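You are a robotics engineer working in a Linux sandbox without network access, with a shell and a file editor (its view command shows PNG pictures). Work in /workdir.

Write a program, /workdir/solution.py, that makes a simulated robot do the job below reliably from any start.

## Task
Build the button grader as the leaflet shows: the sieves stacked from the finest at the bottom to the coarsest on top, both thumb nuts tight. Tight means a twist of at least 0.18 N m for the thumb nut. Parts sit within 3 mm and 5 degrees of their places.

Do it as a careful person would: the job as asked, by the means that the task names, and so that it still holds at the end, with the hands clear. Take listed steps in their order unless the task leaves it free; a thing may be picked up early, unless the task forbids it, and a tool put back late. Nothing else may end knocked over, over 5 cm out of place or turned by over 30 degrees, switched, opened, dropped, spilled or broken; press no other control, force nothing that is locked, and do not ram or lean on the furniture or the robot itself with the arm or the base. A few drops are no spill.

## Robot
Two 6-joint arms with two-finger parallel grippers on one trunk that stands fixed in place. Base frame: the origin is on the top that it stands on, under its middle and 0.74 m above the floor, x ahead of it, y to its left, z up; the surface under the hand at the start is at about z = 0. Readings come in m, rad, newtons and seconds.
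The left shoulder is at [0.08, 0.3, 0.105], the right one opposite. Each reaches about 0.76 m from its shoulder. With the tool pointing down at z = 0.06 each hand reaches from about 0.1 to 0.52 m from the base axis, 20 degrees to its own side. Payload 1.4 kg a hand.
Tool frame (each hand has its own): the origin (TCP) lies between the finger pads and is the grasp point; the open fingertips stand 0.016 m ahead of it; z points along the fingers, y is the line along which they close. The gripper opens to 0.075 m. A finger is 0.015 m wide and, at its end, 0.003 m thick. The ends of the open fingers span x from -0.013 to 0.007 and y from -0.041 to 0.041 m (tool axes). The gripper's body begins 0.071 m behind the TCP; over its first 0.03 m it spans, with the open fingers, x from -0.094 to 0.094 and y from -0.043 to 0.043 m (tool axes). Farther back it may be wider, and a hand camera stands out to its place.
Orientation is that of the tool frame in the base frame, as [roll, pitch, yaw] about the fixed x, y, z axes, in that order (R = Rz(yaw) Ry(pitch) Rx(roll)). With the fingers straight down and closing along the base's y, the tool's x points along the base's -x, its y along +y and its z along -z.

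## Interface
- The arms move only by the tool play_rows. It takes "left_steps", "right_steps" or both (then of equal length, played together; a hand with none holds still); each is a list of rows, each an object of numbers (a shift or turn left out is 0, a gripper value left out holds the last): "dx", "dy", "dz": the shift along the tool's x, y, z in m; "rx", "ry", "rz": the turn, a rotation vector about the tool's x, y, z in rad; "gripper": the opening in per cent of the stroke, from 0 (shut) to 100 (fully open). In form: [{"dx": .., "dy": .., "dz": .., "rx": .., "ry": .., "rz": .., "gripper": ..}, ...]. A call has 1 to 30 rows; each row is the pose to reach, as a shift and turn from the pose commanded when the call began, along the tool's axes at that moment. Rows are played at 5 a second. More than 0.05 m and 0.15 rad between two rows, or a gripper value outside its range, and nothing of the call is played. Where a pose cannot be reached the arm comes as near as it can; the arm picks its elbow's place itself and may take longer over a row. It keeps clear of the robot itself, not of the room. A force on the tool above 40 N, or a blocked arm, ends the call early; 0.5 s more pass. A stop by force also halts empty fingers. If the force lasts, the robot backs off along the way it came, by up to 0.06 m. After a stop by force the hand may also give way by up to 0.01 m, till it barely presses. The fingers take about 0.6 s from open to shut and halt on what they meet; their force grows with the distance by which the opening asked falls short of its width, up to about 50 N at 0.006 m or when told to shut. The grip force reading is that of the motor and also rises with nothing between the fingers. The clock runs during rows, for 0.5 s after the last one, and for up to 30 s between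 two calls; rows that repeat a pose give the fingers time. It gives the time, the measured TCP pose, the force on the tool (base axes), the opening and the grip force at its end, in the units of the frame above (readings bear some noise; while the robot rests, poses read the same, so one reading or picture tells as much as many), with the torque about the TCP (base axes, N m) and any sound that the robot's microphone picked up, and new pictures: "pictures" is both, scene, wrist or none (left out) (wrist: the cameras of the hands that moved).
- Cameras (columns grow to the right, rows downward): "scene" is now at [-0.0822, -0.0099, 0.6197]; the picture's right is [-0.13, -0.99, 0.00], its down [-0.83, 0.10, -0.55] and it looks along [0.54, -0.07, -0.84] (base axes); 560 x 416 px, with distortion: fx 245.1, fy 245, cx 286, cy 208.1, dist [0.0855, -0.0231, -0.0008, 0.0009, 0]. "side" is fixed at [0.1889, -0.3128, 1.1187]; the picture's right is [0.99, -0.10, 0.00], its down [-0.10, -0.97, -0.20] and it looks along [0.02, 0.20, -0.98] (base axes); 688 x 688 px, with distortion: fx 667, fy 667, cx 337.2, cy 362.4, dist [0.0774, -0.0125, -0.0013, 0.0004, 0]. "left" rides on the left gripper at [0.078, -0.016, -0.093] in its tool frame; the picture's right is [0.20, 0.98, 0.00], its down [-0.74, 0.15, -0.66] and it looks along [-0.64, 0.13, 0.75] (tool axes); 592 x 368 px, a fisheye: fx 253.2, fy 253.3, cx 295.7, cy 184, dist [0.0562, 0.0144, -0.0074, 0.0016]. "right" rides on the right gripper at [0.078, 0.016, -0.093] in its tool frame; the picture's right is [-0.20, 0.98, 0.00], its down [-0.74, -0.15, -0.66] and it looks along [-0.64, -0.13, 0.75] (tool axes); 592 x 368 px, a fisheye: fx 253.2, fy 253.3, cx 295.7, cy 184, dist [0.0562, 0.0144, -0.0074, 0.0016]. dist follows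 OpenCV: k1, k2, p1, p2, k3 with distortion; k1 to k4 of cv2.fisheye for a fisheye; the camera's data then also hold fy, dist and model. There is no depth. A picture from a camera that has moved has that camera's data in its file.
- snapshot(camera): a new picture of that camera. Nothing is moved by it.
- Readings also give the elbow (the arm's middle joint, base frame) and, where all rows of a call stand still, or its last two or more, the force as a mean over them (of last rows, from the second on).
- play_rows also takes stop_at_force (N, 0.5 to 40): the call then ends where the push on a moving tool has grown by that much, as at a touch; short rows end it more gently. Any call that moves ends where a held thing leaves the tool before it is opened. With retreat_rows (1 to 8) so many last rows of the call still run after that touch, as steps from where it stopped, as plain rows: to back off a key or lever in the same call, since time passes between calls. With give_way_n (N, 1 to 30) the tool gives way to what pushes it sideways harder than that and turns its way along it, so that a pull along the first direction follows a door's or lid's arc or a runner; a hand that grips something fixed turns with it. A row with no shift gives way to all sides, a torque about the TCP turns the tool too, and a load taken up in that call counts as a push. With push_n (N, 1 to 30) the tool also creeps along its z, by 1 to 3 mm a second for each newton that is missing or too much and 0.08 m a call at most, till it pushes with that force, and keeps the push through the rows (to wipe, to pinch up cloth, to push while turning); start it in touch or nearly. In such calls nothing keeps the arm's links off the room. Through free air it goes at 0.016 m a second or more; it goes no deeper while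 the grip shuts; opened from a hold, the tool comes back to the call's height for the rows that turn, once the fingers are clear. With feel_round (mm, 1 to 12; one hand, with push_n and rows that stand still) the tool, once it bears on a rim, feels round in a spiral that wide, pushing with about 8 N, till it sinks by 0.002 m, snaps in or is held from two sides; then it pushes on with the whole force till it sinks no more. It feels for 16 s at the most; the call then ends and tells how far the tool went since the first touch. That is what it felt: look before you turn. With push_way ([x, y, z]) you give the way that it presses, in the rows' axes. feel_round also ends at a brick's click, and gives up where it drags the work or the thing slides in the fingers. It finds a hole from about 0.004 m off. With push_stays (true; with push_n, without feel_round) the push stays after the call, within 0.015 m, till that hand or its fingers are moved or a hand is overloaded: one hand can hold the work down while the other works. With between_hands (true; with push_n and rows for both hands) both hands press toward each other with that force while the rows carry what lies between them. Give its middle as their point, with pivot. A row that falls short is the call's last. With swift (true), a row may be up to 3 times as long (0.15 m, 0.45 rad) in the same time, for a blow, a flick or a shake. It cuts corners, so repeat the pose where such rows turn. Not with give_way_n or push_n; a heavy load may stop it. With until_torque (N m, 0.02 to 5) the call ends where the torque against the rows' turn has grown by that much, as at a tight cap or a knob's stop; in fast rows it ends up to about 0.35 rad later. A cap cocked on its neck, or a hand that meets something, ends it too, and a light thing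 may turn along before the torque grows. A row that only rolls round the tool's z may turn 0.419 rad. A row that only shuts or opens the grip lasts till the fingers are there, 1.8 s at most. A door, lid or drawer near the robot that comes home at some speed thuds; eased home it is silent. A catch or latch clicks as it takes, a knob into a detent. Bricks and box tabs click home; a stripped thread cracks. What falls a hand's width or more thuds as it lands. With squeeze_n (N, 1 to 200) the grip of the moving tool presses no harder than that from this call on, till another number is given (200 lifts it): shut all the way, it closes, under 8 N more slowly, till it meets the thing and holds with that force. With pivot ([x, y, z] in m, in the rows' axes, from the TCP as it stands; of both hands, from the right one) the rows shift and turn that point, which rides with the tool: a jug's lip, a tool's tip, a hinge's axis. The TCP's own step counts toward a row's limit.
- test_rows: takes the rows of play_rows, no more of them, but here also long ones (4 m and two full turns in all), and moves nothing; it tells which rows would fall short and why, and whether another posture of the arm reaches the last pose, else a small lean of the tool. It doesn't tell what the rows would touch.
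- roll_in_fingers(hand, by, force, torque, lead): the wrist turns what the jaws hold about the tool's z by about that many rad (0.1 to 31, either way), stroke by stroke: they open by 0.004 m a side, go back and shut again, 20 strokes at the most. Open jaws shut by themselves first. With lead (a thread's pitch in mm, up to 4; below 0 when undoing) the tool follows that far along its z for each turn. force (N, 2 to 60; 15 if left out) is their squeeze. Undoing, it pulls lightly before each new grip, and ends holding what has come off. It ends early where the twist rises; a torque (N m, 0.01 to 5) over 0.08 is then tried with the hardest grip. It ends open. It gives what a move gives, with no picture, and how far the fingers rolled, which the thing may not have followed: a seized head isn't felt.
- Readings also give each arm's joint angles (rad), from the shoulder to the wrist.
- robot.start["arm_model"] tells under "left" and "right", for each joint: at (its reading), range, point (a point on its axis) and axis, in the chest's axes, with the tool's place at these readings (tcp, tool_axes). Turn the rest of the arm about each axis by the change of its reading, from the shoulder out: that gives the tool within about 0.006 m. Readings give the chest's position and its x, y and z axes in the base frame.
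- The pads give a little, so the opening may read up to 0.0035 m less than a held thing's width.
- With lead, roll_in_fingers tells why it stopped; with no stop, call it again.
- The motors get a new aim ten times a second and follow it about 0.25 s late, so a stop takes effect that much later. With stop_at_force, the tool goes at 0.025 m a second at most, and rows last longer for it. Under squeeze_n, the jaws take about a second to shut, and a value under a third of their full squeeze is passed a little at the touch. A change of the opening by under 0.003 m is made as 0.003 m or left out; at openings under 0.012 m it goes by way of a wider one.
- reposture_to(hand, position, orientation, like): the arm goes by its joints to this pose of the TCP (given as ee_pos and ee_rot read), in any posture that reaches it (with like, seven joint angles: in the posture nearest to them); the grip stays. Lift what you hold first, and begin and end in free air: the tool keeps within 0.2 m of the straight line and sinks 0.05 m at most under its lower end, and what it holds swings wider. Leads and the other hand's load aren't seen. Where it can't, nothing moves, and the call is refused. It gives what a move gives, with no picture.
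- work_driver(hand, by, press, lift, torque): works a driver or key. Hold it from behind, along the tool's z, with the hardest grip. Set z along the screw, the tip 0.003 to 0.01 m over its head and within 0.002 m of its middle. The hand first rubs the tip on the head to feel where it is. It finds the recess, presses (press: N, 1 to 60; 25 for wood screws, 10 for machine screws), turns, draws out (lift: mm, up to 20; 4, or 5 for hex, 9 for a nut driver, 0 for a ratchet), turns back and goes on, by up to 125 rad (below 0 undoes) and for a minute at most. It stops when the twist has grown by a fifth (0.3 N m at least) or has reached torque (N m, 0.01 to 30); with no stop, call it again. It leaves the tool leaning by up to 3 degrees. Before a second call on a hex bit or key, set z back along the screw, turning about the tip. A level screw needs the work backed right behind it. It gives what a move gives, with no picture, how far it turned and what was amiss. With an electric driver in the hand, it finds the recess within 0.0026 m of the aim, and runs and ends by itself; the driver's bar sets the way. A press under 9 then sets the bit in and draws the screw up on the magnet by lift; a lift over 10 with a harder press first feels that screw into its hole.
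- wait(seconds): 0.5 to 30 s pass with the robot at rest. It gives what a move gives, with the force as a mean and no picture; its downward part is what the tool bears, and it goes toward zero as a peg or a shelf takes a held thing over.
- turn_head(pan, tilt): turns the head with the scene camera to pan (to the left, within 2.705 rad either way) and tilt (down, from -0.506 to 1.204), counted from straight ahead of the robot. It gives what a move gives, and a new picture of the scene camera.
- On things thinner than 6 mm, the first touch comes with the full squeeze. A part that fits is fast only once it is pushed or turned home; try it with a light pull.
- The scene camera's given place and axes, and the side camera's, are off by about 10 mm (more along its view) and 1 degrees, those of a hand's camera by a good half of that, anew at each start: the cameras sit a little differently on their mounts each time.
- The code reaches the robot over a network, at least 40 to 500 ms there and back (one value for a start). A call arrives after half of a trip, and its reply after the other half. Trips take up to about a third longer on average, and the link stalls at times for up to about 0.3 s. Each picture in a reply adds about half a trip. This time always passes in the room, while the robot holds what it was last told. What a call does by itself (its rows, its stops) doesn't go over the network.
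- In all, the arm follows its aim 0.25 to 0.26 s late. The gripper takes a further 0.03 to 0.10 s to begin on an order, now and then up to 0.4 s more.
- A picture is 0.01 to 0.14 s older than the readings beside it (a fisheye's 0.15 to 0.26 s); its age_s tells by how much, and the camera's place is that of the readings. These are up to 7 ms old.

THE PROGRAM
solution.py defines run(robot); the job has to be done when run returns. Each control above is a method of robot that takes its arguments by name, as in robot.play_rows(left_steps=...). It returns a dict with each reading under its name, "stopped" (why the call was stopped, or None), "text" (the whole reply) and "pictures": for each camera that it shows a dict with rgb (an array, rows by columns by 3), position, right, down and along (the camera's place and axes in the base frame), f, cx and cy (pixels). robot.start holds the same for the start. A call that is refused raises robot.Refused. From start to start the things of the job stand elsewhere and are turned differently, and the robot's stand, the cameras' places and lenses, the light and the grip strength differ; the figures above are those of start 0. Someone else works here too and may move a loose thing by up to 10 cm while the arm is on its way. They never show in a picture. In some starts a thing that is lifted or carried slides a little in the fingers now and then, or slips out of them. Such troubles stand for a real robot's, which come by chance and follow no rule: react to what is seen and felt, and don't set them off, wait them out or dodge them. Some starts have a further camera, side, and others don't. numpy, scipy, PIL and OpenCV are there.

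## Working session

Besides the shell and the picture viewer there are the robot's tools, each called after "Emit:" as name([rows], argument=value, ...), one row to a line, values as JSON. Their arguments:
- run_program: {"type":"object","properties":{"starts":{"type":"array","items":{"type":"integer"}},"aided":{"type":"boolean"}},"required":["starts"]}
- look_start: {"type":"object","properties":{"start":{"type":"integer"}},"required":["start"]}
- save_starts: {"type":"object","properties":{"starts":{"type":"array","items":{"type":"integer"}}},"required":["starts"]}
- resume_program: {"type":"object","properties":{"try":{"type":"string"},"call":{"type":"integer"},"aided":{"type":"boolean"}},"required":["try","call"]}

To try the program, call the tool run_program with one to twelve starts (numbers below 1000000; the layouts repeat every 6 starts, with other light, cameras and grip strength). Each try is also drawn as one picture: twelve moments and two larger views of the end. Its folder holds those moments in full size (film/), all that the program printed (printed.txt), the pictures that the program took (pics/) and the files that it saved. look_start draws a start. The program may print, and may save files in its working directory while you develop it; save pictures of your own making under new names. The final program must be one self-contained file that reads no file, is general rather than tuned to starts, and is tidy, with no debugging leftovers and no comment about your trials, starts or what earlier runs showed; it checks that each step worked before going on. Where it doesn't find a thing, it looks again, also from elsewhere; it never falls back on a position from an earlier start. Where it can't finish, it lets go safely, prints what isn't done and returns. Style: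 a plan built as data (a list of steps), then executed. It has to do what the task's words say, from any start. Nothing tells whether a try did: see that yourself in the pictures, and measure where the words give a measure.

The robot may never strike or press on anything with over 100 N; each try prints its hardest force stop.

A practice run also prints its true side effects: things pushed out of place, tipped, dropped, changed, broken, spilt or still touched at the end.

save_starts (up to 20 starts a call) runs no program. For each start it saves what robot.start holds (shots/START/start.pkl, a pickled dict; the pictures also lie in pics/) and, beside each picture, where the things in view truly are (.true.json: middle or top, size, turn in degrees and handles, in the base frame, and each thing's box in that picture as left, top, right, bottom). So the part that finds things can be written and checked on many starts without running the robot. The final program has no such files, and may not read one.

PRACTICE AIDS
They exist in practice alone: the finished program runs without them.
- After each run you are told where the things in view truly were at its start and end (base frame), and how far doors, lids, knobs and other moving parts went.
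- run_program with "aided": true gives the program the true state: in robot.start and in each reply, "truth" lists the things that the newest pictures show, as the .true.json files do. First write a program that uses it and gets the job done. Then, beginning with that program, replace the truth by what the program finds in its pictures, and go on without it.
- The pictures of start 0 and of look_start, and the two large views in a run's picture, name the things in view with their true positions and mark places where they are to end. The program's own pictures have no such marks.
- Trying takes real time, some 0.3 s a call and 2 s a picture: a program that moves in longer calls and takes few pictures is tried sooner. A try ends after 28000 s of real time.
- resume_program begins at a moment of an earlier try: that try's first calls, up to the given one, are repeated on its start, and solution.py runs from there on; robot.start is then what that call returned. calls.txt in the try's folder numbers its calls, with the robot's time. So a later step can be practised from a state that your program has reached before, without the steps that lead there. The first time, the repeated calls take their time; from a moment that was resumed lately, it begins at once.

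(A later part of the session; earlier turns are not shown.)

```bash
cd /workdir && sed -n 420,500p src/g_work.py && cat src/b_arm.py
```

```text
        self.track(arm, nut, seat)
        self.body.line(arm, grasp(last))
        stops, turned = 0, 0.0
        while stops < 2 or self.height_in(nut, seat) > 2 * MM:
            if stops > 4 or turned > 1.6 * 2 * np.pi * seat.depth * MM / PITCH:
                raise Trouble(f"the {nut.name} does not come tight at its seat")
            now = last + wrap(heading_of(arm.tool) - last)
            self.body.trace(arm, [grasp(h) for h in np.linspace(now, first, int(2 + abs(first - now) / 0.1))], 1.3)
            self.track(arm, nut, seat)
            self.body.settle(arm, grasp(first), spread(1.3, 1.8, 2.5, 5.0), 3, PAD)
            self.body.grip(arm, 0.0, hold.squeeze)
            if not hold.fits(arm.opening):
                self.body.grip(arm, hold.opening)
                raise Trouble(f"the fingers missed the {nut.name}")
            before = heading_of(arm.tool)
            self.twirl(arm, nut, first - last, 0.4 if stops else 1.0, until_torque=TIGHT)
            stops = stops + 1 if self.body.stopped else 0
            angle = wrap(before - heading_of(arm.tool))
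            self.note("turned", angle / DEG, arm.torque * 100, arm.force, self.height_in(nut, seat) / MM)
            turned += angle
            nut.nominal = raised(nut.nominal, -PITCH * angle / (2 * np.pi))
            self.body.grip(arm, hold.opening)
        self.rise(arm, 35 * MM)

    def track(self, arm, nut, seat):
        """See how far down its stud a nut is."""
        nut.loosen(spread(0.3, 0.3, 0.3, 0.0))
        nut.expect(seat.at(yaw_of(nut.local)), spread(0.3, 100.0, 0.3, 5.0))
        self.base.loosen(spread(0.3, 0.0, 0.0, 0.2))
        for _ in range(2):
            if self.look(arm.name, things=self.scene.built()).get(nut, 0.0) > FOUND:
                return
            nut.loosen(spread(2.0, 2.0, 0.0, 0.0))
        raise Trouble(f"the {nut.name} is not seen on its stud")

    def install(self, name, seat, method):
        method(self, *self.pick(self.things[name], seat), seat)

    # ---- when something has gone wrong

    def put_back(self, arm):
        """Set the held part down where it was taken from the table."""
        thing, hold = arm.held, HOLDS[arm.held.shape]
        grip = inverse(thing.local)
        upright = tool_pose(grip[:3, 3], heading_of(grip), np.clip(np.pi - lean_of(grip), 15 * DEG, 50 * DEG))
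        sunk = apply(upright @ thing.local, thing.shape.corners)[:, 2].min()

        def spot(yaw, lift):
            return raised(self.homes[thing] @ flat(0, 0, 0, yaw) @ upright, lift - sunk)

        yaw = self.best_turn(arm, thing, lambda yaw: [spot(yaw, 0.0), spot(yaw, HOVER)], Space.WALL_X)[1]
        self.park(self.other(arm))
        self.go(arm, spot(yaw, HOVER))
        self.body.line(arm, spot(yaw, -1.5 * MM), 0.3, free=False)
        self.body.grip(arm, hold.opening)
        arm.held = None
        thing.put(Ground, flat(*thing.pose[:2, 3], 0.0, yaw_of(thing.pose)), spread(4.0, 0.1, 0.1, 3.0 * bool(thing.shape.period)))
        self.rise(arm, HOVER)

    def recover(self):
        """Get both hands empty and clear."""
        for arm in self.arms.values():
            if arm.held and not HOLDS[arm.held.shape].fits(arm.opening):
                self.scene.lose(arm.held)
                arm.held = None
            if self.space.gauge(arm, arm.joints[None], arm.opening)[0][0] < Space.MARGIN / 2:
                self.rise(arm, 40 * MM)
            if arm.held:
                self.put_back(arm)

    def retire(self):
        self.recover()
        for arm in self.arms.values():
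            self.park(arm)

    def note(self, *what):
        pass


# ---------------------------------------------------------------- the arms

JOINTS = [0, 1, 3, 4, 5, 6]
FRICTION_LAG = np.array([0.4, 0.85, 0.95, 1.3, 1.05, 0.7]) * DEG
BACKLASH = np.array([0.17, 0.0, 0.0, 0.13, 0.28, 0.2]) * DEG
SCATTER = np.array([0.2, 0.2, 0.45, 0.1, 0.1, 0.1]) * DEG
SHOULDER_JOINT = 1
FULL_OPENING = 0.075


class Chain:
    """Kinematics of one arm, for many postures at once."""

    def __init__(self, model, chest):
        self.home = np.array(model["at"])[JOINTS]
        self.low, self.high = np.array(model["range"])[JOINTS].T
        self.points = apply(chest, np.array(model["point"])[JOINTS])
        self.axes = unit(np.array(model["axis"])[JOINTS] @ chest[:3, :3].T)
        self.tool = chest @ pose(model["tcp"], nearest_rotation(np.array(model["tool_axes"]).T))
        self.cross = np.array([np.cross(np.eye(3), a) for a in self.axes])
        self.foot = self.points[0, :2]

    def links(self, q):
        q = np.atleast_2d(q) - self.home
        frames, T = [], np.eye(4)
        for j, K in enumerate(self.cross):
            R = np.eye(3) + np.sin(q[:, j, None, None]) * K + (1 - np.cos(q[:, j, None, None])) * (K @ K)
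            step = np.zeros((len(q), 4, 4))
            step[:, :3, :3], step[:, :3, 3], step[:, 3, 3] = R, self.points[j] - R @ self.points[j], 1
            T = T @ step
            frames.append(T)
        return np.stack(frames, 1)

    def forward(self, q):
        T = self.links(q)[:, 5] @ self.tool
        return T[0] if np.ndim(q) == 1 else T

    def jacobian(self, q):
        """Tool poses, and the TCP's shift and turn (base axes) per joint."""
        L = self.links(q)
        T = L[:, 5] @ self.tool
        axes = np.einsum("njab,jb->nja", L[:, :, :3, :3], self.axes)
        points = np.einsum("njab,jb->nja", L[:, :, :3, :3], self.points) + L[:, :, :3, 3]
        return T, np.concatenate([np.cross(axes, T[:, None, :3, 3] - points), axes], 2).transpose(0, 2, 1)

    def seed(self, T):
        away = T[:, :2, 3] - self.foot
        heading = np.arctan2(away[:, 1], away[:, 0])
        q = np.tile([0.0, 0.2, 1.5, 1.1, np.pi / 2, 0.0], (len(T), 1))
        q[:, 0] = heading * np.sign(self.axes[0, 2])
        roll = wrap(heading_of(T) - heading)
        q[:, 5] = np.clip(roll * np.sign(self.axes[5, 2]), -2.0, 2.0)
        return q

    def solve(self, targets, seed=None):
        """Joint angles for tool poses, and how far inside the joints' ranges each lies (below 0: out of reach)."""
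        T = np.reshape(targets, (-1, 4, 4))
        q = self.seed(T) if seed is None else np.tile(seed, (len(T), 1))
        weight = np.r_[1, 1, 1, 0.25, 0.25, 0.25]
        for _ in range(25):
            F, J = self.jacobian(q)
            error = np.hstack([T[:, :3, 3] - F[:, :3, 3], turn_of(T[:, :3, :3] @ F[:, :3, :3].transpose(0, 2, 1))])
            error, J = error * weight, J * weight[:, None]
            if np.abs(error).max() < 1e-6:
                break
            Jt = J.transpose(0, 2, 1)
            step = np.linalg.solve(Jt @ J + 1e-5 * np.eye(6), Jt @ error[..., None])[..., 0]
            q = np.clip(q + step / np.maximum(1, np.abs(step).max(1, keepdims=True) / 0.4), self.low - 0.3, self.high + 0.3)
        room = np.where(norm(error) < 2e-4, np.minimum(q - self.low, self.high - q).min(1), -1.0)
        return (q[0], room[0]) if np.ndim(targets) == 2 else (q, room)


class Arm:
    """One arm: its readings, its calibration, and rows that make up for the joints' friction."""

    def __init__(self, name, start):
        self.name = name
        self.side = 1 if name == "left" else -1
        self.chain = Chain(start["arm_model"][name], pose(start["chest position"], np.array(start["chest axes"]).T))
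        self.offset = np.zeros(6)
        self.play = np.zeros(6)
        self.slack = np.zeros(6)
        self.lag = np.zeros(6)
        self.vigour = np.ones(6)
        along, right = unit(np.array([-0.643, 0.133 * self.side, 0.754])), np.array([0.203 * self.side, 0.979, 0.0])
        self.mount = pose((0.0775, -0.016 * self.side, -0.0935),
                          nearest_rotation(np.column_stack([right, np.cross(along, right), along])))
        self.rest = self.chain.solve(tool_pose(np.r_[self.chain.foot + (0.2, 0.15 * self.side), 0.24], 0.6 * self.side, 30 * DEG))[0]
        self.held = None
        self.motors = None
        self.read(start)

    def read(self, reply):
        name = self.name
        T = pose(reply[name + "_ee_pos"], Rotation.from_euler("xyz", reply[name + "_ee_rot"]).as_matrix())
        self.motors = self.chain.solve(T, np.array(reply[name + "_joint angles"])[JOINTS])[0]
        self.opening = reply[name + "_opening"]
        self.force = np.array(reply[name + "_wrist_force"])
        self.torque = np.array(reply[name + "_torque"])

    @property
    def error(self):
        return self.offset + self.play + self.slack

    @property
    def joints(self):
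        return self.motors + self.error

    @property
    def tool(self):
        return self.chain.forward(self.joints)

    def reach(self, targets, near=False):
        """True joint angles for tool poses, and the room that the motors have left there."""
        q, room = self.chain.solve(targets, self.joints if near else None)
        motors = q - self.error
        return q, np.where(room > -1, np.minimum(motors - self.chain.low, self.chain.high - motors).min(-1), -1.0)

    def miss(self, target, point):
        """The way from a point of the tool to its target, and each joint's effect on that point.

        Height is counted along the shoulder's arc, on which the tool sinks most truly."""
        T, J = (a[0] for a in self.chain.jacobian(self.joints))
        J[:3] += np.cross(J[3:].T, T[:3, :3] @ point).T
        shear = np.eye(6)
        shear[:2, 2] = np.clip(-J[:2, SHOULDER_JOINT] / J[2, SHOULDER_JOINT], -1, 1)
        return shear @ miss_of(T, target, point), shear @ J

    def lifted(self, T, height):
        """A pose near the tool, shifted up along the shoulder's arc."""
        arc = self.chain.jacobian(self.joints)[1][0, :3, SHOULDER_JOINT]
        return shifted(T, height * np.clip(arc / arc[2], -1, 1))

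    def sunk(self, depth):
        """The posture in which the shoulder alone has lowered the tool by a depth."""
        rate = self.chain.jacobian(self.joints)[1][0, 2, SHOULDER_JOINT]
        return self.joints - np.eye(6)[SHOULDER_JOINT] * depth / rate

    def aims(self, path):
        """Motor aims that lead each joint along the path by its backlash and its friction lag."""
        aims, lag, slack, last = [], self.lag, self.slack, self.joints
        for q in path:
            way = np.where(np.abs(q - last) > 0.06 * DEG, np.sign(q - last), 0)
            lag = np.where(way == 0, lag, way * np.maximum(FRICTION_LAG, way * lag))
            slack = np.where(way == 0, slack, -way * BACKLASH)
            last = np.where(way == 0, last, q)
            aims.append(np.clip(last - self.offset - self.play - slack + lag, self.chain.low + 0.002, self.chain.high - 0.002))
        return np.array(aims)

    def recentre(self, path):
        """After a move through free air each joint trails by its friction; any more is sag, which is discounted."""
        way = np.zeros(6)
        for q in path:
            way = np.where(np.abs(path[-1] - q) > 1.5 * DEG, np.sign(path[-1] - q), way)
        self.slack = np.where(way == 0, self.slack, -way * BACKLASH)
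        self.lag = np.where(way == 0, np.clip(self.lag, -1.3 * FRICTION_LAG, 1.3 * FRICTION_LAG),
                            0.4 * self.lag + 0.6 * way * FRICTION_LAG)

    def rows(self, aims, opening):
        start = inverse(self.chain.forward(self.motors + self.lag))
        rows = [dict(zip(("dx", "dy", "dz", "rx", "ry", "rz"), map(float, twist_of(start @ T))))
                for T in self.chain.forward(aims)]
        return rows if opening is None else [dict(row, gripper=float(100 * opening / FULL_OPENING)) for row in rows]

    def spans(self, path):
        """The length of each leg of a joint path, in rows at full speed."""
        T = self.chain.forward(np.asarray(path))
        angles = norm(turn_of(T[1:, :3, :3] @ T[:-1, :3, :3].transpose(0, 2, 1)))
        return np.max([norm(np.diff(T[:, :3, 3], axis=0)) / 0.032, angles / 0.095,
                       np.abs(np.diff(path, axis=0)).max(1) / 0.12], axis=0)

    def timed(self, path, speed=1.0):
        """A joint path cut into rows, eased in and out."""
        path = np.vstack([self.joints, path])
        fine = np.vstack([between(a, b, 9)[:-1] for a, b in zip(path, path[1:])] + [path[-1]])
        length = np.r_[0, np.cumsum(self.spans(fine) + 1e-9)] / speed
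        count = int(np.ceil(length[-1] + min(2.0, 2 * length[-1])))
        pace = np.minimum(1.0, (1 + np.minimum(np.arange(count), np.arange(count)[::-1])) / 3)
        at = np.cumsum(pace) / pace.sum() * length[-1]
        return np.stack([np.interp(at, length, fine[:, j]) for j in range(6)], 1)


class Body:
    """The robot: plays joint paths and keeps the readings."""

    def __init__(self, robot):
        self.robot = robot
        self.arms = {name: Arm(name, robot.start) for name in HANDS}
        self.on_move = None
        self.stopped = None

    def take(self, reply, aims=None):
        self.stopped = reply.get("stopped") or next((reply[key] for key in reply if "out of reach" in key), None)
        for name, arm in self.arms.items():
            if name + "_ee_pos" not in reply:
                continue
            before, aim = arm.motors, arm.motors + arm.lag
            arm.read(reply)
            travel, driven = np.abs(arm.motors - before), aims is not None and name in aims
            if driven:
                aim = aims[name][-1]
                travel = np.maximum(travel, np.ptp(aims[name], axis=0) - 3 * FRICTION_LAG)
            arm.lag = np.zeros(6) if driven and self.stopped else aim - arm.motors
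            arm.slack = np.clip(arm.slack + before - arm.motors, -BACKLASH, BACKLASH)
            if self.on_move:
                self.on_move(arm, travel)
        return reply

    def send(self, arm, rows, aims, **options):
        self.take(self.robot.play_rows(**{arm.name + "_steps": rows}, **options), {arm.name: aims})

    def play(self, arm, aims, opening=None, **options):
        """Play motor aims in as many calls as they need."""
        aims = np.vstack([arm.motors + arm.lag, aims])
        aims = np.vstack([between(a, b, int(2 + span / 1.45))[1:] for a, b, span in zip(aims, aims[1:], arm.spans(aims))])
        for part in np.array_split(aims, -(-len(aims) // 30)):
            self.send(arm, arm.rows(part, opening), part, **options)
            if self.stopped:
                break

    def follow(self, arm, path, speed=1.0, opening=None, free=True, **options):
        steps = np.vstack([arm.joints, arm.timed(path, speed)])
        self.play(arm, arm.aims(steps[1:]), opening, **options)
        if free and not self.stopped:
            arm.recentre(steps)

    def grip(self, arm, opening, squeeze=200):
        """Unload all joints, then work the fingers."""
        aims = between(arm.motors + arm.lag, arm.motors, 4)[[1, 2, 3, 3, 3, 3]]
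        self.send(arm, arm.rows(aims[:4], None) + arm.rows(aims[4:], opening), aims, squeeze_n=squeeze)

    def trace(self, arm, poses, speed=0.5, **options):
        """Move the tool through poses that lie close together."""
        path, room = arm.reach(np.array(poses), near=True)
        if room.min() < -2 * DEG:
            raise Trouble(f"the {arm.name} hand cannot reach that far")
        self.follow(arm, path, speed, **options)

    def line(self, arm, target, speed=0.5, **options):
        self.trace(arm, straight(arm.tool, target), speed, **options)

    def nudge(self, arm, target, point, within, vigour):
        """Jog the few joints that best cancel a small miss past their friction, and leave all joints unloaded."""
        miss, J = arm.miss(target, point)
        miss, J, best = miss / within, J / within[:, None], (np.inf, None)
        for count in range(1, 7):
            for some in map(list, itertools.combinations(range(6), count)):
                step, doubt = np.zeros(6), (J[:, some] ** 2).sum(0)
                step[some] = np.linalg.solve(J[:, some].T @ J[:, some] + np.diag(0.03 * doubt), J[:, some].T @ miss)
                cost = ((J @ step - miss) ** 2).sum() + 0.5 * doubt @ (SCATTER[some] ** 2 + 0.06 * step[some] ** 2)
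                best = min(best, (cost, step), key=lambda b: b[0])
        way, start = np.sign(best[1]), arm.motors
        step = best[1] + np.abs(way) * (arm.slack + way * BACKLASH)
        size = np.abs(step) / FRICTION_LAG
        jog = size + vigour * np.interp(size, (0, 0.16, 0.7, 2.0), (1.4, 1.85, 1.85, 1.5))
        moves = way * FRICTION_LAG * np.array([0 * size, jog, size + np.clip(size - 1, 0, 1), size])
        self.play(arm, np.clip(start + moves, arm.chain.low, arm.chain.high))
        short = size - (arm.motors - start) * way / FRICTION_LAG
        return np.where(way == 0, vigour, np.clip(vigour + 0.4 * short, 0.6, 1.8))

    def settle(self, arm, target, within, tries=5, point=(0, 0, 0)):
        """Nudge until a point of the tool rests at its target; tells whether it does."""
        point = np.array(point, float)
        for _ in range(tries):
            if close(arm.miss(target, point)[0], within):
                return True
            arm.vigour = self.nudge(arm, target, point, within, 0.8 * arm.vigour + 0.2)
        return close(arm.miss(target, point)[0], within)
```

```bash
cd /workdir && cat src/a_geom.py src/c_shapes.py && cat dev/harness.py
```

```text
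import itertools

import cv2
import numpy as np
from scipy.spatial.distance import cdist
from scipy.spatial.transform import Rotation

MM = 1e-3
DEG = np.pi / 180
HANDS = ("left", "right")
UP = np.array([0.0, 0.0, 1.0])


class Trouble(Exception):
    """A step did not work."""


# ---------------------------------------------------------------- geometry

def pose(position=(0, 0, 0), rotation=None):
    T = np.eye(4)
    T[:3, 3] = position
    if rotation is not None:
        T[:3, :3] = rotation
    return T


def turn(vector):
    return cv2.Rodrigues(np.array(vector, float))[0]


def turn_of(R):
    return Rotation.from_matrix(R).as_rotvec()


def twist(x):
    return pose(x[:3], turn(x[3:6]))


def twist_of(T):
    return np.r_[T[:3, 3], turn_of(T[:3, :3])]


def inverse(T):
    return pose(-T[:3, :3].T @ T[:3, 3], T[:3, :3].T)


def adjoint(T):
    R = T[:3, :3]
    return np.block([[R, np.cross(T[:3, 3], R.T).T], [np.zeros((3, 3)), R]])


def apply(T, points):
    return np.asarray(points) @ T[:3, :3].T + T[:3, 3]


def shifted(T, by):
    return pose(by) @ T


def raised(T, by):
    return shifted(T, by * UP)


def flat(x, y, z=0.0, yaw=0.0):
    return pose((x, y, z), turn((0, 0, yaw)))


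def yaw_of(T):
    return np.arctan2(T[1, 0] - T[0, 1], T[0, 0] + T[1, 1])


def heading_of(T):
    """The way in which tool poses point, from the line along which their fingers close."""
    return np.arctan2(-T[..., 0, 1], T[..., 1, 1])


def lean_of(T):
    return np.arccos(np.clip(T[2, 2], -1, 1))


def wrap(angle, period=2 * np.pi):
    return (angle + period / 2) % period - period / 2


def norm(v):
    return np.sqrt((np.asarray(v) ** 2).sum(-1))


def unit(v):
    return v / (norm(v)[..., None] + 1e-12)


def nearest_rotation(M):
    u, _, vt = np.linalg.svd(M)
    return u @ vt


def tool_pose(position, yaw, tilt):
    """Fingers down and leaning by tilt toward the heading yaw; they close along a level line."""
    return pose(position, turn((0, 0, yaw)) @ turn((0, -tilt, 0)) @ np.diag([-1.0, 1.0, -1.0]))


def circle(radius, z, count, phase=0.0):
    a = phase + np.arange(count) * 2 * np.pi / count
    return np.stack([radius * np.cos(a), radius * np.sin(a), np.full(count, z)], 1)


def between(a, b, count):
    return np.linspace(np.asarray(a, float), np.asarray(b, float), count)



def spread(shift, lift, lean, yaw):
    """Deviations or tolerances of a pose, from mm and degrees."""
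    return np.array([shift * MM, shift * MM, lift * MM, lean * DEG, lean * DEG, yaw * DEG])


def miss_of(T, target, point=(0, 0, 0)):
    """The shift of a point of a pose, and the turn, that lead to a target."""
    return np.r_[apply(target, point) - apply(T, point), turn_of(target[:3, :3] @ T[:3, :3].T)]


def close(miss, within):
    share = np.abs(miss) / within
    return max(norm(share[:2]), share[2], norm(share[3:5]), share[5]) < 1


def straight(start, target):
    x = twist_of(inverse(start) @ target)
    return [start @ twist(x * t) for t in np.linspace(0, 1, int(2 + norm(x[:3]) / 0.015 + norm(x[3:]) / 0.1))[1:]]


def about(point, yaw):
    """A turn about the upright line through a point."""
    return flat(*point[:2], 0.0, yaw) @ flat(-point[0], -point[1])


# ---------------------------------------------------------------- the parts

# Hue at a blurred border, full hue, spread of the hue, least and greatest brightness relative to the picture's.
COLOURS = {name: np.array(values, np.float32) for name, values in {
    "yellow": (0.025, -0.12, 0.09, -0.32, 0.04, 0.2, 3.0),
    "green": (-0.13, -0.055, -0.30, -0.22, 0.04, 0.1, 2.0),
    "white": (-0.02, 0.022, 0.0, 0.0, 0.018, 0.65, 5.0),
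    "blue": (-0.08, 0.16, -0.12, 0.40, 0.035, 0.1, 2.0),
    "orange": (0.11, -0.04, 0.30, -0.17, 0.04, 0.2, 3.0),
    "red": (0.13, 0.03, 0.50, 0.02, 0.04, 0.1, 2.0),
    "grey": (-0.035, 0.038, -0.015, 0.015, 0.013, 0.35, 2.0),
    "steel": (-0.03, 0.035, 0.0, 0.0, 0.022, 0.4, 5.0),
    "black": (-0.04, 0.05, 0.0, 0.0, 0.035, 0.01, 0.35),
    "glossy": (-0.04, 0.05, 0.0, 0.0, 0.035, 0.01, 0.65),
    "finger": (-0.02, 0.02, 0.0, 0.0, 0.06, 0.01, 0.6),
    "moss": (-0.08, 0.01, -0.11, -0.04, 0.022, 0.2, 0.8),
    "table": (-0.045, 0.055, -0.065, 0.08, 0.02, 0.35, 1.8),
    "wood": (0.04, -0.06, 0.12, -0.14, 0.028, 0.3, 2.0),
    "brass": (0.025, -0.11, 0.10, -0.30, 0.04, 0.15, 3.0)}.items()}
HAIR = 0.2 * MM
# Kinds of edge: where a colour ends, where a top face meets a darker wall, and the outline of a finger.
BORDER, CREASE, FINGER = range(3)


class Tube:
    """An upright cylinder, hollow if it has an inner radius; sizes in mm."""

    def __init__(self, tint, radius, bottom, top, inner=0.0, x=0.0, crisp=False):
        self.tint, self.crisp = COLOURS[tint], crisp
        self.radius, self.inner, self.bottom, self.top = radius * MM, inner * MM, bottom * MM, top * MM
        self.centre = np.array([x * MM, 0, 0])
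        rows = []
        for r, way in ((self.radius, 1), (self.inner, -1))[:2 if inner else 1]:
            out = circle(1.0, 0.0, int(np.clip(r / MM * 2, 16, 80)))
            for z, up in ((self.bottom, -1), (self.top, 1)):
                rows.append(np.stack([self.centre + r * out + z * UP, way * out, 0 * out + up * UP,
                                      np.cross(UP, out) * 2 * np.pi * r / len(out)], 1))
        self.creases = np.vstack(rows)
        rings = [(radius + inner) / 2] if inner else [0.3 * radius, 0.7 * radius]
        self.face = self.centre + np.vstack([circle(r * MM, self.top, 16) for r in rings])

    def flanks(self, eye):
        away = eye - self.centre
        count = int(2 + (self.top - self.bottom) / (4 * MM))
        step = (self.top - self.bottom) / count
        angles = np.arctan2(away[1], away[0]) + np.array([-1, 1]) * np.arccos(min(1.0, self.radius / norm(away[:2])))
        out = np.repeat(np.stack([np.cos(angles), np.sin(angles), np.zeros(2)], 1), count, 0)
        heights = np.tile(self.bottom + step * (np.arange(count) + 0.5), 2)
        return np.stack([self.centre + self.radius * out + np.outer(heights, UP), out, out, 0 * out + step * UP], 1)

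    def blocks(self, eye, points):
        ray = points - eye + 1e-9
        a, b = (self.bottom + HAIR - eye[2]) / ray[:, 2], (self.top - HAIR - eye[2]) / ray[:, 2]
        enter, leave = np.maximum(np.minimum(a, b), 0), np.minimum(np.maximum(a, b), 1)
        start, ray = (eye - self.centre)[:2], ray[:, :2]
        nearest = np.clip(-(ray @ start) / (ray * ray).sum(1), enter, np.maximum(enter, leave))
        least, first, last = (norm(start + t[:, None] * ray) for t in (nearest, enter, leave))
        return (enter < leave) & (least < self.radius - HAIR) & (np.maximum(first, last) > self.inner + HAIR * bool(self.inner))

    def distance(self, points):
        r = norm((points - self.centre)[..., :2])
        side = np.maximum(r - self.radius, self.inner - r if self.inner else -1.0)
        up = np.maximum(points[..., 2] - self.top, self.bottom - points[..., 2])
        return np.hypot(np.maximum(side, 0), np.maximum(up, 0)) + np.minimum(np.maximum(side, up), 0)


class Slab:
    """A level box about the part's axis; sizes in mm."""

    def __init__(self, tint, length, width, bottom, top):
        self.tint, self.crisp = COLOURS[tint], True
        self.top = top * MM
        self.centre = np.array([0, 0, (bottom + top) / 2]) * MM
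        self.half = np.array([length, width, top - bottom]) * MM / 2
        rows = []
        for along, a, b in (np.roll(np.eye(3), k, 0) for k in range(3)):
            count = int(2 + self.half @ along / (2.5 * MM))
            spots = np.outer((2 * np.arange(count) + 1) / count - 1, along)
            for i, j in itertools.product((-1, 1), repeat=2):
                rows.append(np.stack([self.centre + (spots + i * a + j * b) * self.half, 0 * spots + i * a, 0 * spots + j * b,
                                      0 * spots + along * self.half * 2 / count], 1))
        self.creases = np.vstack(rows)
        self.face = self.centre + self.half * np.array(list(itertools.product(np.linspace(-0.9, 0.9, 12), (-0.6, 0, 0.6), (1,))))

    def flanks(self, eye):
        return np.zeros((0, 4, 3))

    def blocks(self, eye, points):
        ray = points - eye + 1e-9
        a, b = (self.centre - self.half + HAIR - eye) / ray, (self.centre + self.half - HAIR - eye) / ray
        return np.maximum(np.minimum(a, b).max(1), 0) < np.minimum(np.maximum(a, b).min(1), 1)

    def distance(self, points):
        beyond = np.abs(points - self.centre) - self.half
        return norm(np.maximum(beyond, 0)) + np.minimum(beyond.max(-1), 0)


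class Shape:
    """A part as solids above its underside; the first solid is the one that it is sought by."""

    def __init__(self, *solids, period=0.0):
        self.solids = solids
        self.period = period
        self.corners = np.vstack([s.creases[::3, 0] for s in solids])
        self.height = self.corners[:, 2].max()
        self.radius = norm(self.corners[:, :2]).max()

    def blocks(self, eye, points):
        return np.any([s.blocks(eye, points) for s in self.solids], axis=0)

    def distance(self, points):
        return np.min([s.distance(points) for s in self.solids], axis=0)

    def outline(self, eye):
        """The edges that an eye sees: points, steps along, ways out of the lit side, colours, and kinds."""
        found = []
        for solid in self.solids:
            rows = np.vstack([solid.creases, solid.flanks(eye)])
            facing = np.einsum("nkj,nj->nk", rows[:, 1:3], unit(eye - rows[:, 0]))
            border = (facing.prod(1) < 0) | (np.arange(len(rows)) >= len(solid.creases))
            lit = (rows[:, 1:3, 2] * facing > 0.1).any(1) & (rows[:, 1:3, 2].max(1) > 0)
            chosen = border | lit & (facing.min(1) > 0.1)
            rows, border, lit = rows[chosen], border[chosen], lit[chosen]
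            points, steps, normals = rows[:, 0], rows[:, 3], rows[:, 1] + rows[:, 2]
            out = unit(np.cross(steps, points - eye))
            out *= np.sign((out * (normals - np.outer(2.0 * ~border, UP))).sum(1, keepdims=True))
            past = eye + 4 * (points - eye + 0.005 * out * norm(points - eye)[:, None])
            alike = np.any([other.blocks(eye, past) for other in self.solids if other.tint is solid.tint], axis=0)
            kinds = np.where(border & ~alike, BORDER, CREASE)
            keep = ~self.blocks(eye, points) & ((kinds == BORDER) | lit & solid.crisp)
            found.append(np.c_[points, steps, out, np.tile(solid.tint, (len(points), 1)), kinds][keep])
        return np.split(np.vstack(found), [3, 6, 9], axis=1)


POST_X, PLATE_TOP, SHOULDER, STUD_TOP, SPIGOT = 86.0, 8.0, 202.0, 237.0, 6.0
SIEVE_COLOURS = ("yellow", "green", "white", "blue", "orange", "red")

BASE = Shape(Slab("moss", 213.6, 127.2, 0, 8.2), Tube("moss", 54.0, 4, 13.0, inner=52.6, crisp=True),
             *(Tube("steel", 7.0, 0, SHOULDER, x=x) for x in (-POST_X, POST_X)),
             *(Tube("steel", 3.6, SHOULDER, STUD_TOP - 0.5, x=x) for x in (-POST_X, POST_X)), period=np.pi)
PAN = Shape(Tube("grey", 49.8, 0.5, 25.0, inner=47.5, crisp=True), Tube("grey", 47.5, 0.5, 3), Tube("grey", 10, 0.5, 3))
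LID = Shape(Tube("grey", 49.4, 7, 9, crisp=True), Tube("grey", 45.6, 0, 7), Tube("glossy", 11.6, 9, 27.2))
BAR = Shape(Slab("wood", 207.3, 26.8, 0, 13.8), period=np.pi)
WASHER = Shape(Tube("black", 11.0, 0.3, 9.0, crisp=True))
NUT = Shape(Tube("brass", 14.4, 15.9, 16.8), Tube("brass", 15.3, 0, 15.9))
SIEVES = {tint: Shape(Tube(tint, 49.7, 5.6, 29.2, inner=47.2, crisp=True), Tube(tint, 45.9, 0, 6, inner=42.9)) for tint in SIEVE_COLOURS}




# ================================================================ development harness
import io, pickle, time, traceback, os, glob
np.set_printoptions(precision=1, suppress=True, linewidth=220, floatmode="fixed")
TRUE = {'grader base': 'base', 'catch pan': 'pan', 'sieve': 'sieve', 'grader lid': 'lid', 'clamp bar': 'bar', 'rubber washer': 'washer', 'thumb nut': 'nut'}
G = globals()


def _names():
    out = {k: v for k, v in G.items() if isinstance(v, (type, Shape)) and (isinstance(v, Shape) or v.__module__ == Shape.__module__)}
    out.update({'sieve ' + k: v for k, v in SIEVES.items()})
    return out


def freeze(obj):
    names = {id(v): k for k, v in _names().items()}

    class P(pickle.Pickler):
        def persistent_id(self, o):
            return 'robot' if isinstance(o, Spy) else names.get(id(o))
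    f = io.BytesIO()
    P(f).dump(obj)
    return f.getvalue()


def thaw(data, robot=None):
    names = {**_names(), 'robot': robot}

    class U(pickle.Unpickler):
        def persistent_load(self, k):
            return names[k]
    w = U(io.BytesIO(data)).load()
    for hand in w.scene.hands.values():
        hand.arm.offset, hand.arm.play = w.scene.estimate.x[hand.offset], w.scene.estimate.x[hand.play]
    return w


class Spy:
    def __init__(self, robot, calls=0):
        self.robot, self.start, self.Refused = robot, robot.start, robot.Refused
        self.calls, self.truth, self.time, self.pics, self.worker, self.trail = calls, [], 0.0, 0, None, []

    def __getattr__(self, name):
        def call(**kw):
            self.calls += 1
            reply = getattr(self.robot, name)(**kw)
            self.time = reply.get('time', self.time)
            self.trail.append((self.calls, name, kw,
                               {k: v for k, v in reply.items() if k not in ('pictures', 'text', 'truth')}))
            if reply.get('stopped'):
                log('STOPPED', reply['stopped'])
            if reply.get('sound'):
                log('SOUND', reply['sound'])
            if name == 'snapshot':
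                self.pics += 1
                self.truth = reply.get('truth') or []
                if CONFIG.get('keep', True):
                    pic = reply['pictures'][kw['camera']]
                    with open('looks.pkl', 'ab') as f:
                        pickle.dump(dict(call=self.calls, cam=kw['camera'], pic={k: v for k, v in pic.items() if k != 'rgb'},
                                         png=cv2.imencode('.png', pic['rgb'][..., ::-1])[1], truth=self.truth, state=freeze(self.worker)), f)
            return reply
        return call


def log(*a):
    with open('log.txt', 'a') as f:
        _print(f'[{SPY.calls} {SPY.time:.0f}s]', *a, file=f)


def say(*a, _print=print):
    log(*a)
    _print(f'[{SPY.calls}]', *a)


_print, print = print, say


def true_of(thing):
    kind = 'sieve' if thing.name in SIEVES else thing.name.split()[-1]
    c = apply(thing.pose, UP * thing.shape.height / 2)
    some = [t for t in SPY.truth if TRUE.get(t['name']) == kind]
    return (min(some, key=lambda t: norm(c - t['centre'])), c) if some else (None, c)


def err_of(thing):
    t, c = true_of(thing)
    if t is None:
        return '-'
    e = f"{(c - t['centre']) * 1000} tilt {lean_of(thing.pose) / DEG:.1f}/{t['tilt']}"
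    return e + (f" yaw {wrap(yaw_of(thing.pose) / DEG - t['yaw'], 180):.1f}" if thing.shape.period else '')


def show(a):
    if isinstance(a, np.ndarray) and a.shape == (6,):
        return np.r_[a[:3] * 1000, a[3:] / DEG]
    return round(float(a), 2) if isinstance(a, (float, np.floating)) else a


def note(self, *what):
    log('  ', *map(show, what))


def look(self, *names, _look=Worker.look, **kw):
    scores = _look(self, *names, **kw)
    focus = [a.held for a in self.arms.values() if a.held] + [self.base] + ([FOCUS[0]] if FOCUS else [])
    log('   look', *names, ' '.join(f'{t.name}:{s:.2f}' for t, s in scores.items() if t in focus or s < 0.6), '|', *(f'{t.name} {err_of(t)};' for t in dict.fromkeys(focus) if t.known))
    return scores


def pick(self, thing, *a, _pick=Worker.pick, **kw):
    FOCUS[:] = [thing]
    return _pick(self, thing, *a, **kw)


def follow(self, arm, path, *a, _follow=Body.follow, **kw):
    q, lag = arm.joints, arm.lag
    _follow(self, arm, path, *a, **kw)
    if CONFIG.get('joints'):
        log('     want', np.round((path[-1] - q) / DEG, 2).tolist(), 'over', np.round((arm.joints - path[-1]) / DEG, 2).tolist(),
            'lag', np.round(lag / DEG, 2).tolist(), np.round(arm.lag / DEG, 2).tolist())


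Body.follow = follow
FOCUS = []
Worker.note, Worker.look, Worker.pick = note, look, pick


def attempt(worker, *step, _attempt=attempt):
    k = next((k for k, s in enumerate(PLAN) if s[0] == step[0]), None)
    if k is not None:
        pickle.dump((k, freeze(worker)), open(f'ck_{SPY.calls}.pkl', 'wb'))
    log(f'STEP {k} {step[0]} t={SPY.time:.0f} pics={SPY.pics} cpu={time.process_time():.0f} real={time.time() - SPY.t0:.0f}')
    return _attempt(worker, *step)


def upgrade(worker):
    for arm in worker.arms.values():
        arm.__dict__.setdefault('vigour', np.ones(6))
    T = worker.things
    if 'nut 1' in T:
        for kind in ('nut', 'washer'):
            T['left ' + kind], T['right ' + kind] = T.pop(kind + ' 1'), T.pop(kind + ' 2')
        worker.scene.sort_pairs()


def run(robot):
    global SPY
    first = 0
    if CONFIG.get('resume'):
        folder, call = CONFIG['resume']
        if isinstance(folder, dict):
            folder, call = folder[min(folder, key=lambda t: abs(t - robot.start['time']))]
        SPY = Spy(robot, call)
        first, data = pickle.load(open(f'/workdir/runs/{folder}/ck_{call}.pkl', 'rb'))
        worker = thaw(data, SPY)
        first = CONFIG.get('first', first)
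        for k, v in dict(homes={}, failures=0).items():
            worker.__dict__.setdefault(k, v)
        upgrade(worker)
    else:
        SPY = Spy(robot)
        worker = Worker(SPY)
    SPY.worker, SPY.t0 = worker, time.time()
    try:
        if 'experiment' in G:
            return experiment(worker)
        execute(worker, PLAN[first:CONFIG.get('last')])
        pickle.dump((CONFIG.get('last'), freeze(worker)), open(f'ck_{SPY.calls}.pkl', 'wb'))
        say(f'END t={SPY.time:.0f} pics={SPY.pics} cpu={time.process_time():.0f} real={time.time() - SPY.t0:.0f}')
    except Exception:
        say(traceback.format_exc()[-900:])
    finally:
        pickle.dump(SPY.trail, open('trail.pkl', 'wb'))
```

```bash
cd /workdir && cat src/d_view.py src/f_space.py
```

```text
# ---------------------------------------------------------------- pictures

TABLE_HUE = np.array([-0.056, 0.068])
EDGE_BIAS = np.array([0.5, 0.7, 0.0])


class Lens:
    def __init__(self, picture):
        self.focal = np.array([picture["f"], picture.get("fy", picture["f"])])
        self.centre = np.array([picture["cx"], picture["cy"]])
        self.k = np.array(picture.get("dist", np.zeros(5)), float)
        self.fisheye = picture.get("model") == "fisheye"

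    def project(self, points):
        x, y, z, k = points[..., 0], points[..., 1], points[..., 2], self.k
        if self.fisheye:
            r = np.hypot(x, y) + 1e-12
            angle = np.minimum(np.arctan2(r, z), 1.7)
            s = angle * angle
            scale = angle * (1 + s * (k[0] + s * (k[1] + s * (k[2] + s * k[3])))) / r
            return np.stack([x * scale, y * scale], -1) * self.focal + self.centre
        x, y = x / np.maximum(z, MM), y / np.maximum(z, MM)
        s = np.minimum(x * x + y * y, 3.0)
        scale = 1 + s * (k[0] + s * (k[1] + s * k[4]))
        return np.stack([x * scale + 2 * k[2] * x * y + k[3] * (s + 2 * x * x),
                         y * scale + 2 * k[3] * x * y + k[2] * (s + 2 * y * y)], -1) * self.focal + self.centre

    def slopes(self, points):
        """Pixels, and their change with the points."""
        pixels = self.project(points)
        return pixels, np.stack([(self.project(points + 1e-6 * e) - pixels) / 1e-6 for e in np.eye(3)], -1)


def sample(image, pixels):
    grid = pixels.reshape(len(pixels), -1, 2).astype(np.float32)
    found = cv2.remap(image, grid[..., 0], grid[..., 1], cv2.INTER_LINEAR, borderMode=cv2.BORDER_REPLICATE)
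    return found.reshape(pixels.shape[:-1] + image.shape[2:])


def hue_of(rgb):
    return (rgb[..., ::2] - rgb[..., 1:2]) / (rgb.sum(-1, keepdims=True) + 30)


class View:
    """One picture, with the pixels marked that the robot itself does not cover."""

    def __init__(self, picture, camera):
        self.camera = camera
        self.lens = Lens(picture)
        self.rgb = cv2.GaussianBlur(picture["rgb"].astype(np.float32), (0, 0), 0.7)
        self.clear = np.zeros(self.rgb.shape[:2], np.uint8)
        self.clear[3:-3, 3:-3] = 1
        if self.lens.fisheye:
            self.clear &= cv2.circle(0 * self.clear, tuple(map(int, self.lens.centre)), int(1.14 * self.lens.focal[0]), 1, -1)
        self.level = 1.0

    def expose(self):
        self.level = float(np.median(self.rgb.sum(-1)[self.clear > 0])) if self.clear.any() else 1.0

    def pixels(self, points):
        return self.lens.project(apply(inverse(self.camera.pose), points))

    def shows(self, pixels):
        return sample(self.clear, np.round(pixels)) > 0

    def cover_hull(self, points, margin):
        """Strike out the outline of points given in the camera's own frame."""
        blend = np.linspace(0, 1, 5)[:, None, None, None]
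        pixels = self.lens.project((points[:, None] * blend + points[None] * (1 - blend)).reshape(-1, 3))
        hull = cv2.convexHull(np.round(pixels).astype(np.int32))
        cv2.fillConvexPoly(self.clear, hull, 0)
        cv2.polylines(self.clear, [hull], True, 0, 2 * margin)

    def cover_balls(self, centres, radii):
        local = apply(inverse(self.camera.pose), centres)
        for point, radius in zip(local, radii):
            if point[2] > 0.3 * norm(point):
                across = unit(np.cross(point, [0.1, 1.0, 0.0]))
                rim = circle(1.1 * radius, 0.0, 8)[:, :2] @ np.array([across, np.cross(unit(point), across)])
                hull = cv2.convexHull(np.clip(np.round(self.lens.project(point + rim)), -4000, 4000).astype(np.int32))
                cv2.fillConvexPoly(self.clear, hull, 0)

    def likeness(self, rgb, tint):
        """From 0 to 1: how much pixels look like a colour."""
        off, span = hue_of(rgb) - self.camera.cast - tint[..., :2], tint[..., 2:4] - tint[..., :2]
        off = off - span * np.clip((off * span).sum(-1) / (span * span).sum(-1), 0, 1)[..., None]
        level = (rgb.sum(-1) + 1) / self.level
        beyond = np.log(level / np.clip(level, tint[..., 5], tint[..., 6]))
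        return np.exp(-0.5 * ((off * off).sum(-1) / tint[..., 4] ** 2 + (beyond / 0.2) ** 2))

    def strength(self, inside, outside, marks):
        """The step from pixels inside an edge to those outside it, and from 0 to 1 how well their colours suit the edge."""
        crease = marks[..., 7] == CREASE
        step = np.where(crease, np.maximum((inside - outside).sum(-1), 0) / np.sqrt(3), norm(inside - outside))
        return step, self.likeness(inside, marks) * (1 - 0.5 * ~crease * self.likeness(outside, marks))

    def contrast(self, pixels, normals, marks, gap):
        """From 0 to 1: how much pixels look like an edge."""
        inside, outside = sample(self.rgb, pixels - gap * normals), sample(self.rgb, pixels + gap * normals)
        step, suit = self.strength(inside, outside, marks)
        return suit * step / (step + 0.015 * (inside.sum(-1) + outside.sum(-1) + 60))

    def edges(self, pixels, normals, marks, reach):
        """The four likeliest edges on each normal: how far out they lie, and their worth from 0 to 1."""
        offsets = np.arange(-reach - 2.0, reach + 2.1, 0.5)
        line = pixels[:, None] + offsets[:, None] * normals[:, None]
        sideways = normals[:, None, ::-1] * (1, -1)
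        rgb = sum(sample(self.rgb, line + k * sideways) for k in (-1, 0, 1)) / 3
        slope = self.strength(rgb[:, :-4], rgb[:, 4:], marks[:, None])[0] / self.level
        suit = self.strength(rgb[:, :-6], rgb[:, 6:], marks[:, None])[1]
        before, here, after = slope[:, :-2], slope[:, 1:-1], slope[:, 2:]
        worth = (here >= np.maximum(before, after)) * (here > 0.014) * np.sqrt(suit) * here / (here + 0.03)
        finer = np.clip(0.25 * (before - after) / np.minimum(before - 2 * here + after, -1e-6), -0.5, 0.5)
        spots = offsets[3:-3] + finer + EDGE_BIAS[marks[:, 7:].astype(int)]
        best = np.argsort(-worth, axis=1)[:, :4]
        return np.take_along_axis(spots, best, 1), np.take_along_axis(worth * (worth > 0.1), best, 1)


# ---------------------------------------------------------------- keeping clear

FINGER_BALLS = np.array([(x, thick / 2, z, r) for z, thick, r, xs in (
    (13, 3, 3, (-1.5, 4)), (7, 4, 3.5, (-8, -2, 4)), (-2, 6, 4.5, (-16, -7, 3)), (-13, 8, 5.5, (-26, -17, -8, 2)),
    (-27, 13, 8, (-36, -25, -13, -1)), (-43, 20, 11, (-55, -38, -21, -4)), (-61, 25, 13, (-84, -65, -46, -26, -6)))
    for x in xs]) * MM
GRIPPER_BALLS = np.array([(x, y, -82, 14) for x in (-83, -58, -31, -5) for y in (-30, 0, 30)]
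                         + [(-44, 0, z, 31) for z in (-112, -137, -162, -187)] + [(-82, 0, -102, 16)]
                         + [(x, -x / 6, -124, 9) for x in (-5, 13, 31, 49, 67)] + [(92, -16, -117, 21)]) * MM
ARM_BALLS = slice(0, 21)
LEVERS = np.array([0.35, 0.35, 0.3, 0.2, 0.2, 0.1])
LEAFLET_SIDE = 0.42


def arm_balls(chain):
    """Balls round an arm's links at its reference posture: the link of each, its centre and its radius."""
    foot, shoulder, elbow, wrist, swivel, _ = chain.points
    forearm, pitch, ahead = unit(wrist - elbow), chain.axes[2], chain.axes[4]
    crook = elbow + 0.06 * (0.24 * forearm + 0.97 * np.cross(forearm, pitch))
    return ([(0, foot * (1, 1, 0) + 0.03 * UP, 0.05), (0, shoulder, 0.055)]
            + [(1, p, 0.037) for p in between(shoulder, elbow, 7)[1:-1]] + [(1, elbow, 0.055)]
            + [(2, p, 0.036) for p in between(crook, wrist, 9)[:-1]] + [(2, wrist, 0.042)]
            + [(3, (wrist + swivel) / 2, 0.036), (3, swivel + 0.01 * ahead, 0.036), (3, swivel + 0.036 * ahead, 0.038),
               (4, swivel - 0.04 * ahead, 0.036)])


def balls(arm, q, opening):
    """Centres of the balls round an arm and its hand, for each posture, and their radii."""
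    links, centres, radii = map(np.array, zip(*arm_balls(arm.chain)))
    finger = FINGER_BALLS + (0, opening / 2, 0, 0)
    hand = np.vstack([finger, finger * (1, -1, 1, 1), GRIPPER_BALLS * (1, arm.side, 1, 1)])
    links = np.r_[links, np.full(len(hand), 5)]
    centres = np.vstack([centres, apply(arm.chain.tool, hand[:, :3])])
    frames = arm.chain.links(q)[:, links]
    return np.einsum("nkab,kb->nka", frames[..., :3, :3], centres) + frames[..., :3, 3], np.r_[radii, hand[:, 3]]


class Space:
    """Tells how near an arm comes to anything, and finds ways round."""

    MARGIN = 20 * MM
    WALL_X = 0.7
    POLE = [((0.0, 0.0, 0.0), 0.055)] + [(p, 0.04) for p in between((0, 0, 0.05), (-0.07, 0, 0.65), 14)]

    def __init__(self, scene):
        self.scene = scene
        self.random = np.random.default_rng(0)

    def body(self, arm, q, opening):
        """The balls round an arm and round what it holds."""
        centres, radii = balls(arm, q, opening)
        if arm.held:
            points = apply(arm.held.local, arm.held.shape.corners[::1 + len(arm.held.shape.corners) // 90])
            T = arm.chain.forward(np.atleast_2d(q))
            centres = np.hstack([centres, np.einsum("nab,kb->nka", T[:, :3, :3], points) + T[:, None, :3, 3]])
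            radii = np.r_[radii, np.full(len(points), 3 * MM)]
        return centres, radii

    def gauge(self, arm, q, opening, ignore=None, alone=False):
        """For each posture: the least gap to anything, and how far out the arm leans toward the leaflet's side."""
        centres, radii = balls(arm, q, opening) if ignore else self.body(arm, q, opening)
        centres, radii = centres[:, 2:], radii[2:]
        x, z = centres[..., 0], centres[..., 2]
        gaps = np.minimum(z + (self.MARGIN * (radii < 6 * MM) if ignore else 0), self.WALL_X - x)
        for thing in self.scene.placed():
            if thing is not ignore and not isinstance(thing.parent, Hand):
                local = apply(inverse(thing.pose), centres)
                near = (norm(local[..., :2]) < thing.shape.radius + 0.09) & (local[..., 2] < thing.shape.height + 0.09)
                gaps[near] = np.minimum(gaps[near], thing.shape.distance(local[near]))
        fixed = [np.r_[centre, radius] for centre, radius in self.POLE]
        for hand in self.scene.hands.values():
            if hand.arm is not arm:
                others, sizes = self.body(hand.arm, hand.arm.rest if alone else hand.arm.joints, hand.arm.opening)
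                fixed += list(np.c_[others[0], np.maximum(sizes, 12 * MM) + 12 * MM][(sizes > 8 * MM) | (np.arange(len(sizes)) % 4 == 0)])
        fixed = np.array(fixed)
        gaps = np.minimum(gaps, (cdist(centres.reshape(-1, 3), fixed[:, :3]) - fixed[:, 3]).min(1).reshape(gaps.shape))
        outer = centres[:, ARM_BALLS.stop - 2:]
        gaps[:, ARM_BALLS.stop - 2:] = np.minimum(gaps[:, ARM_BALLS.stop - 2:], np.hypot(
            norm(outer[..., :2] - arm.chain.foot), np.maximum(outer[..., 2] - 0.11, 0)) - 0.055)
        gaps[:, ARM_BALLS.stop - 2:] = np.minimum(gaps[:, ARM_BALLS.stop - 2:], norm(outer[:, :, None] - centres[:, None, :4]).min(2) - 0.04)
        return (gaps - radii).min(1), np.where(z - radii < 0.29, x + radii - 0.6 * z, 0).max(1)

    def sprouts(self, arm, nodes, goals):
        """A short step from each posture: toward its goal, upward, or by chance, mostly without turning the tool."""
        count = len(nodes)
        kind = self.random.uniform(size=(count, 1))
        shift = unit(self.random.normal(size=(count, 3)) + 6 * UP * (kind < 0.45)) * self.random.uniform(0.015, 0.05, (count, 1))
        spin = self.random.normal(0, (0.05, 0.05, 0.15), (count, 3)) * (self.random.uniform(size=(count, 1)) < 0.5)
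        steps = np.linalg.solve(arm.chain.jacobian(nodes)[1], np.hstack([shift, spin])[..., None])[..., 0]
        steps = np.where(kind < 0.2, goals - nodes, steps)
        steps = steps / np.maximum(1, norm(steps * LEVERS) / 0.07)[:, None]
        return np.clip(nodes + steps, np.minimum(nodes, arm.chain.low + arm.error + 4 * DEG),
                       np.maximum(nodes, arm.chain.high + arm.error - 4 * DEG))

    def route(self, arm, goal, opening):
        """A joint path from where the arm is to a posture, with as wide a margin as can be had."""
        for rounds, margin in ((16, self.MARGIN), (30, 0.7 * self.MARGIN), (60, 0.5 * self.MARGIN)):
            path = self.search(arm, np.array([arm.joints, goal]), opening, rounds, margin)
            if path:
                return path
        raise Trouble(f"there is no clear way for the {arm.name} hand")

    def search(self, arm, ends, opening, rounds, margin):
        """Grow a tree of free postures from each end till the two can be joined."""
        gaps, leans = self.gauge(arm, ends, opening)

        def free(q):
            gap, lean = self.gauge(arm, q, opening)
            needed = np.minimum(margin, (np.minimum(gaps - 2 * MM, 0.7 * margin) + 0.05 * cdist(q * LEVERS, ends * LEVERS)).min(1))
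            return (gap > needed) & (lean < max(LEAFLET_SIDE, leans.max() + 0.01))

        def passable(a, b):
            way = between(a, b, int(3 + norm((a - b) * LEVERS) / 0.012))
            return free(way[2::4]).all() and free(way).all()

        def shortened(path):
            if len(path) == 1:
                return []
            far = next(k for k in range(len(path) - 1, 0, -1) if k == 1 or passable(path[0], path[k]))
            return [path[far]] + shortened(path[far:])

        def branch(k):
            return [nodes[k]] + (branch(parents[k]) if k > 1 else [])

        nodes, parents, sides, tries = ends, np.arange(2), np.arange(2), np.zeros(2)
        for _ in range(rounds):
            apart = cdist(nodes * LEVERS, nodes * LEVERS) + 9 * (sides[:, None] == sides)
            for _ in range(min(4, len(nodes) - 1)):
                a, b = np.unravel_index((apart * (1 + tries[:, None] + tries)).argmin(), apart.shape)
                if passable(nodes[a], nodes[b]):
                    return shortened((branch(a)[::-1] + branch(b))[::1 - 2 * sides[a]])
                tries[[a, b]] += 1
            places = arm.chain.forward(nodes)[:, :3, 3]
            chance = np.exp(-apart.min(1) / 0.15) / (cdist(places, places) < 0.03).sum(1) ** 3.0
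            picks = self.random.choice(len(nodes), 40, p=chance / np.bincount(sides, chance)[sides] / 2)
            new = self.sprouts(arm, nodes[picks], nodes[apart[picks].argmin(1)])
            for share in (1.0, 0.33, 0.67):
                sound = free(share * new + (1 - share) * nodes[picks]) if len(new) else slice(None)
                picks, new = picks[sound], new[sound]
            nodes, parents, sides = np.vstack([nodes, new]), np.r_[parents, picks], np.r_[sides, sides[picks]]
            tries = np.r_[tries, np.zeros(len(new))]
        return None

    def merit(self, arm, poses, opening, ignore=None, alone=False, outmost=LEAFLET_SIDE):
        """How good tool poses are for working: at most 2, and below 0 where the arm cannot be."""
        if not len(poses):
            return np.zeros(0)
        q, room = arm.reach(np.array(poses))
        merit, able = np.full(len(q), -1.0), room > 2.5 * DEG
        if able.any():
            gap, lean = self.gauge(arm, q[able], opening, ignore, alone)
            worth = np.sqrt(np.clip(gap / self.MARGIN, 0, 1)) + np.sqrt(np.minimum(room[able] / (15 * DEG), 1))
            merit[able] = np.where(gap > 3 * MM, worth / (1 + np.maximum(lean - outmost, 0) / 0.03), -1.0)
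        return merit
```

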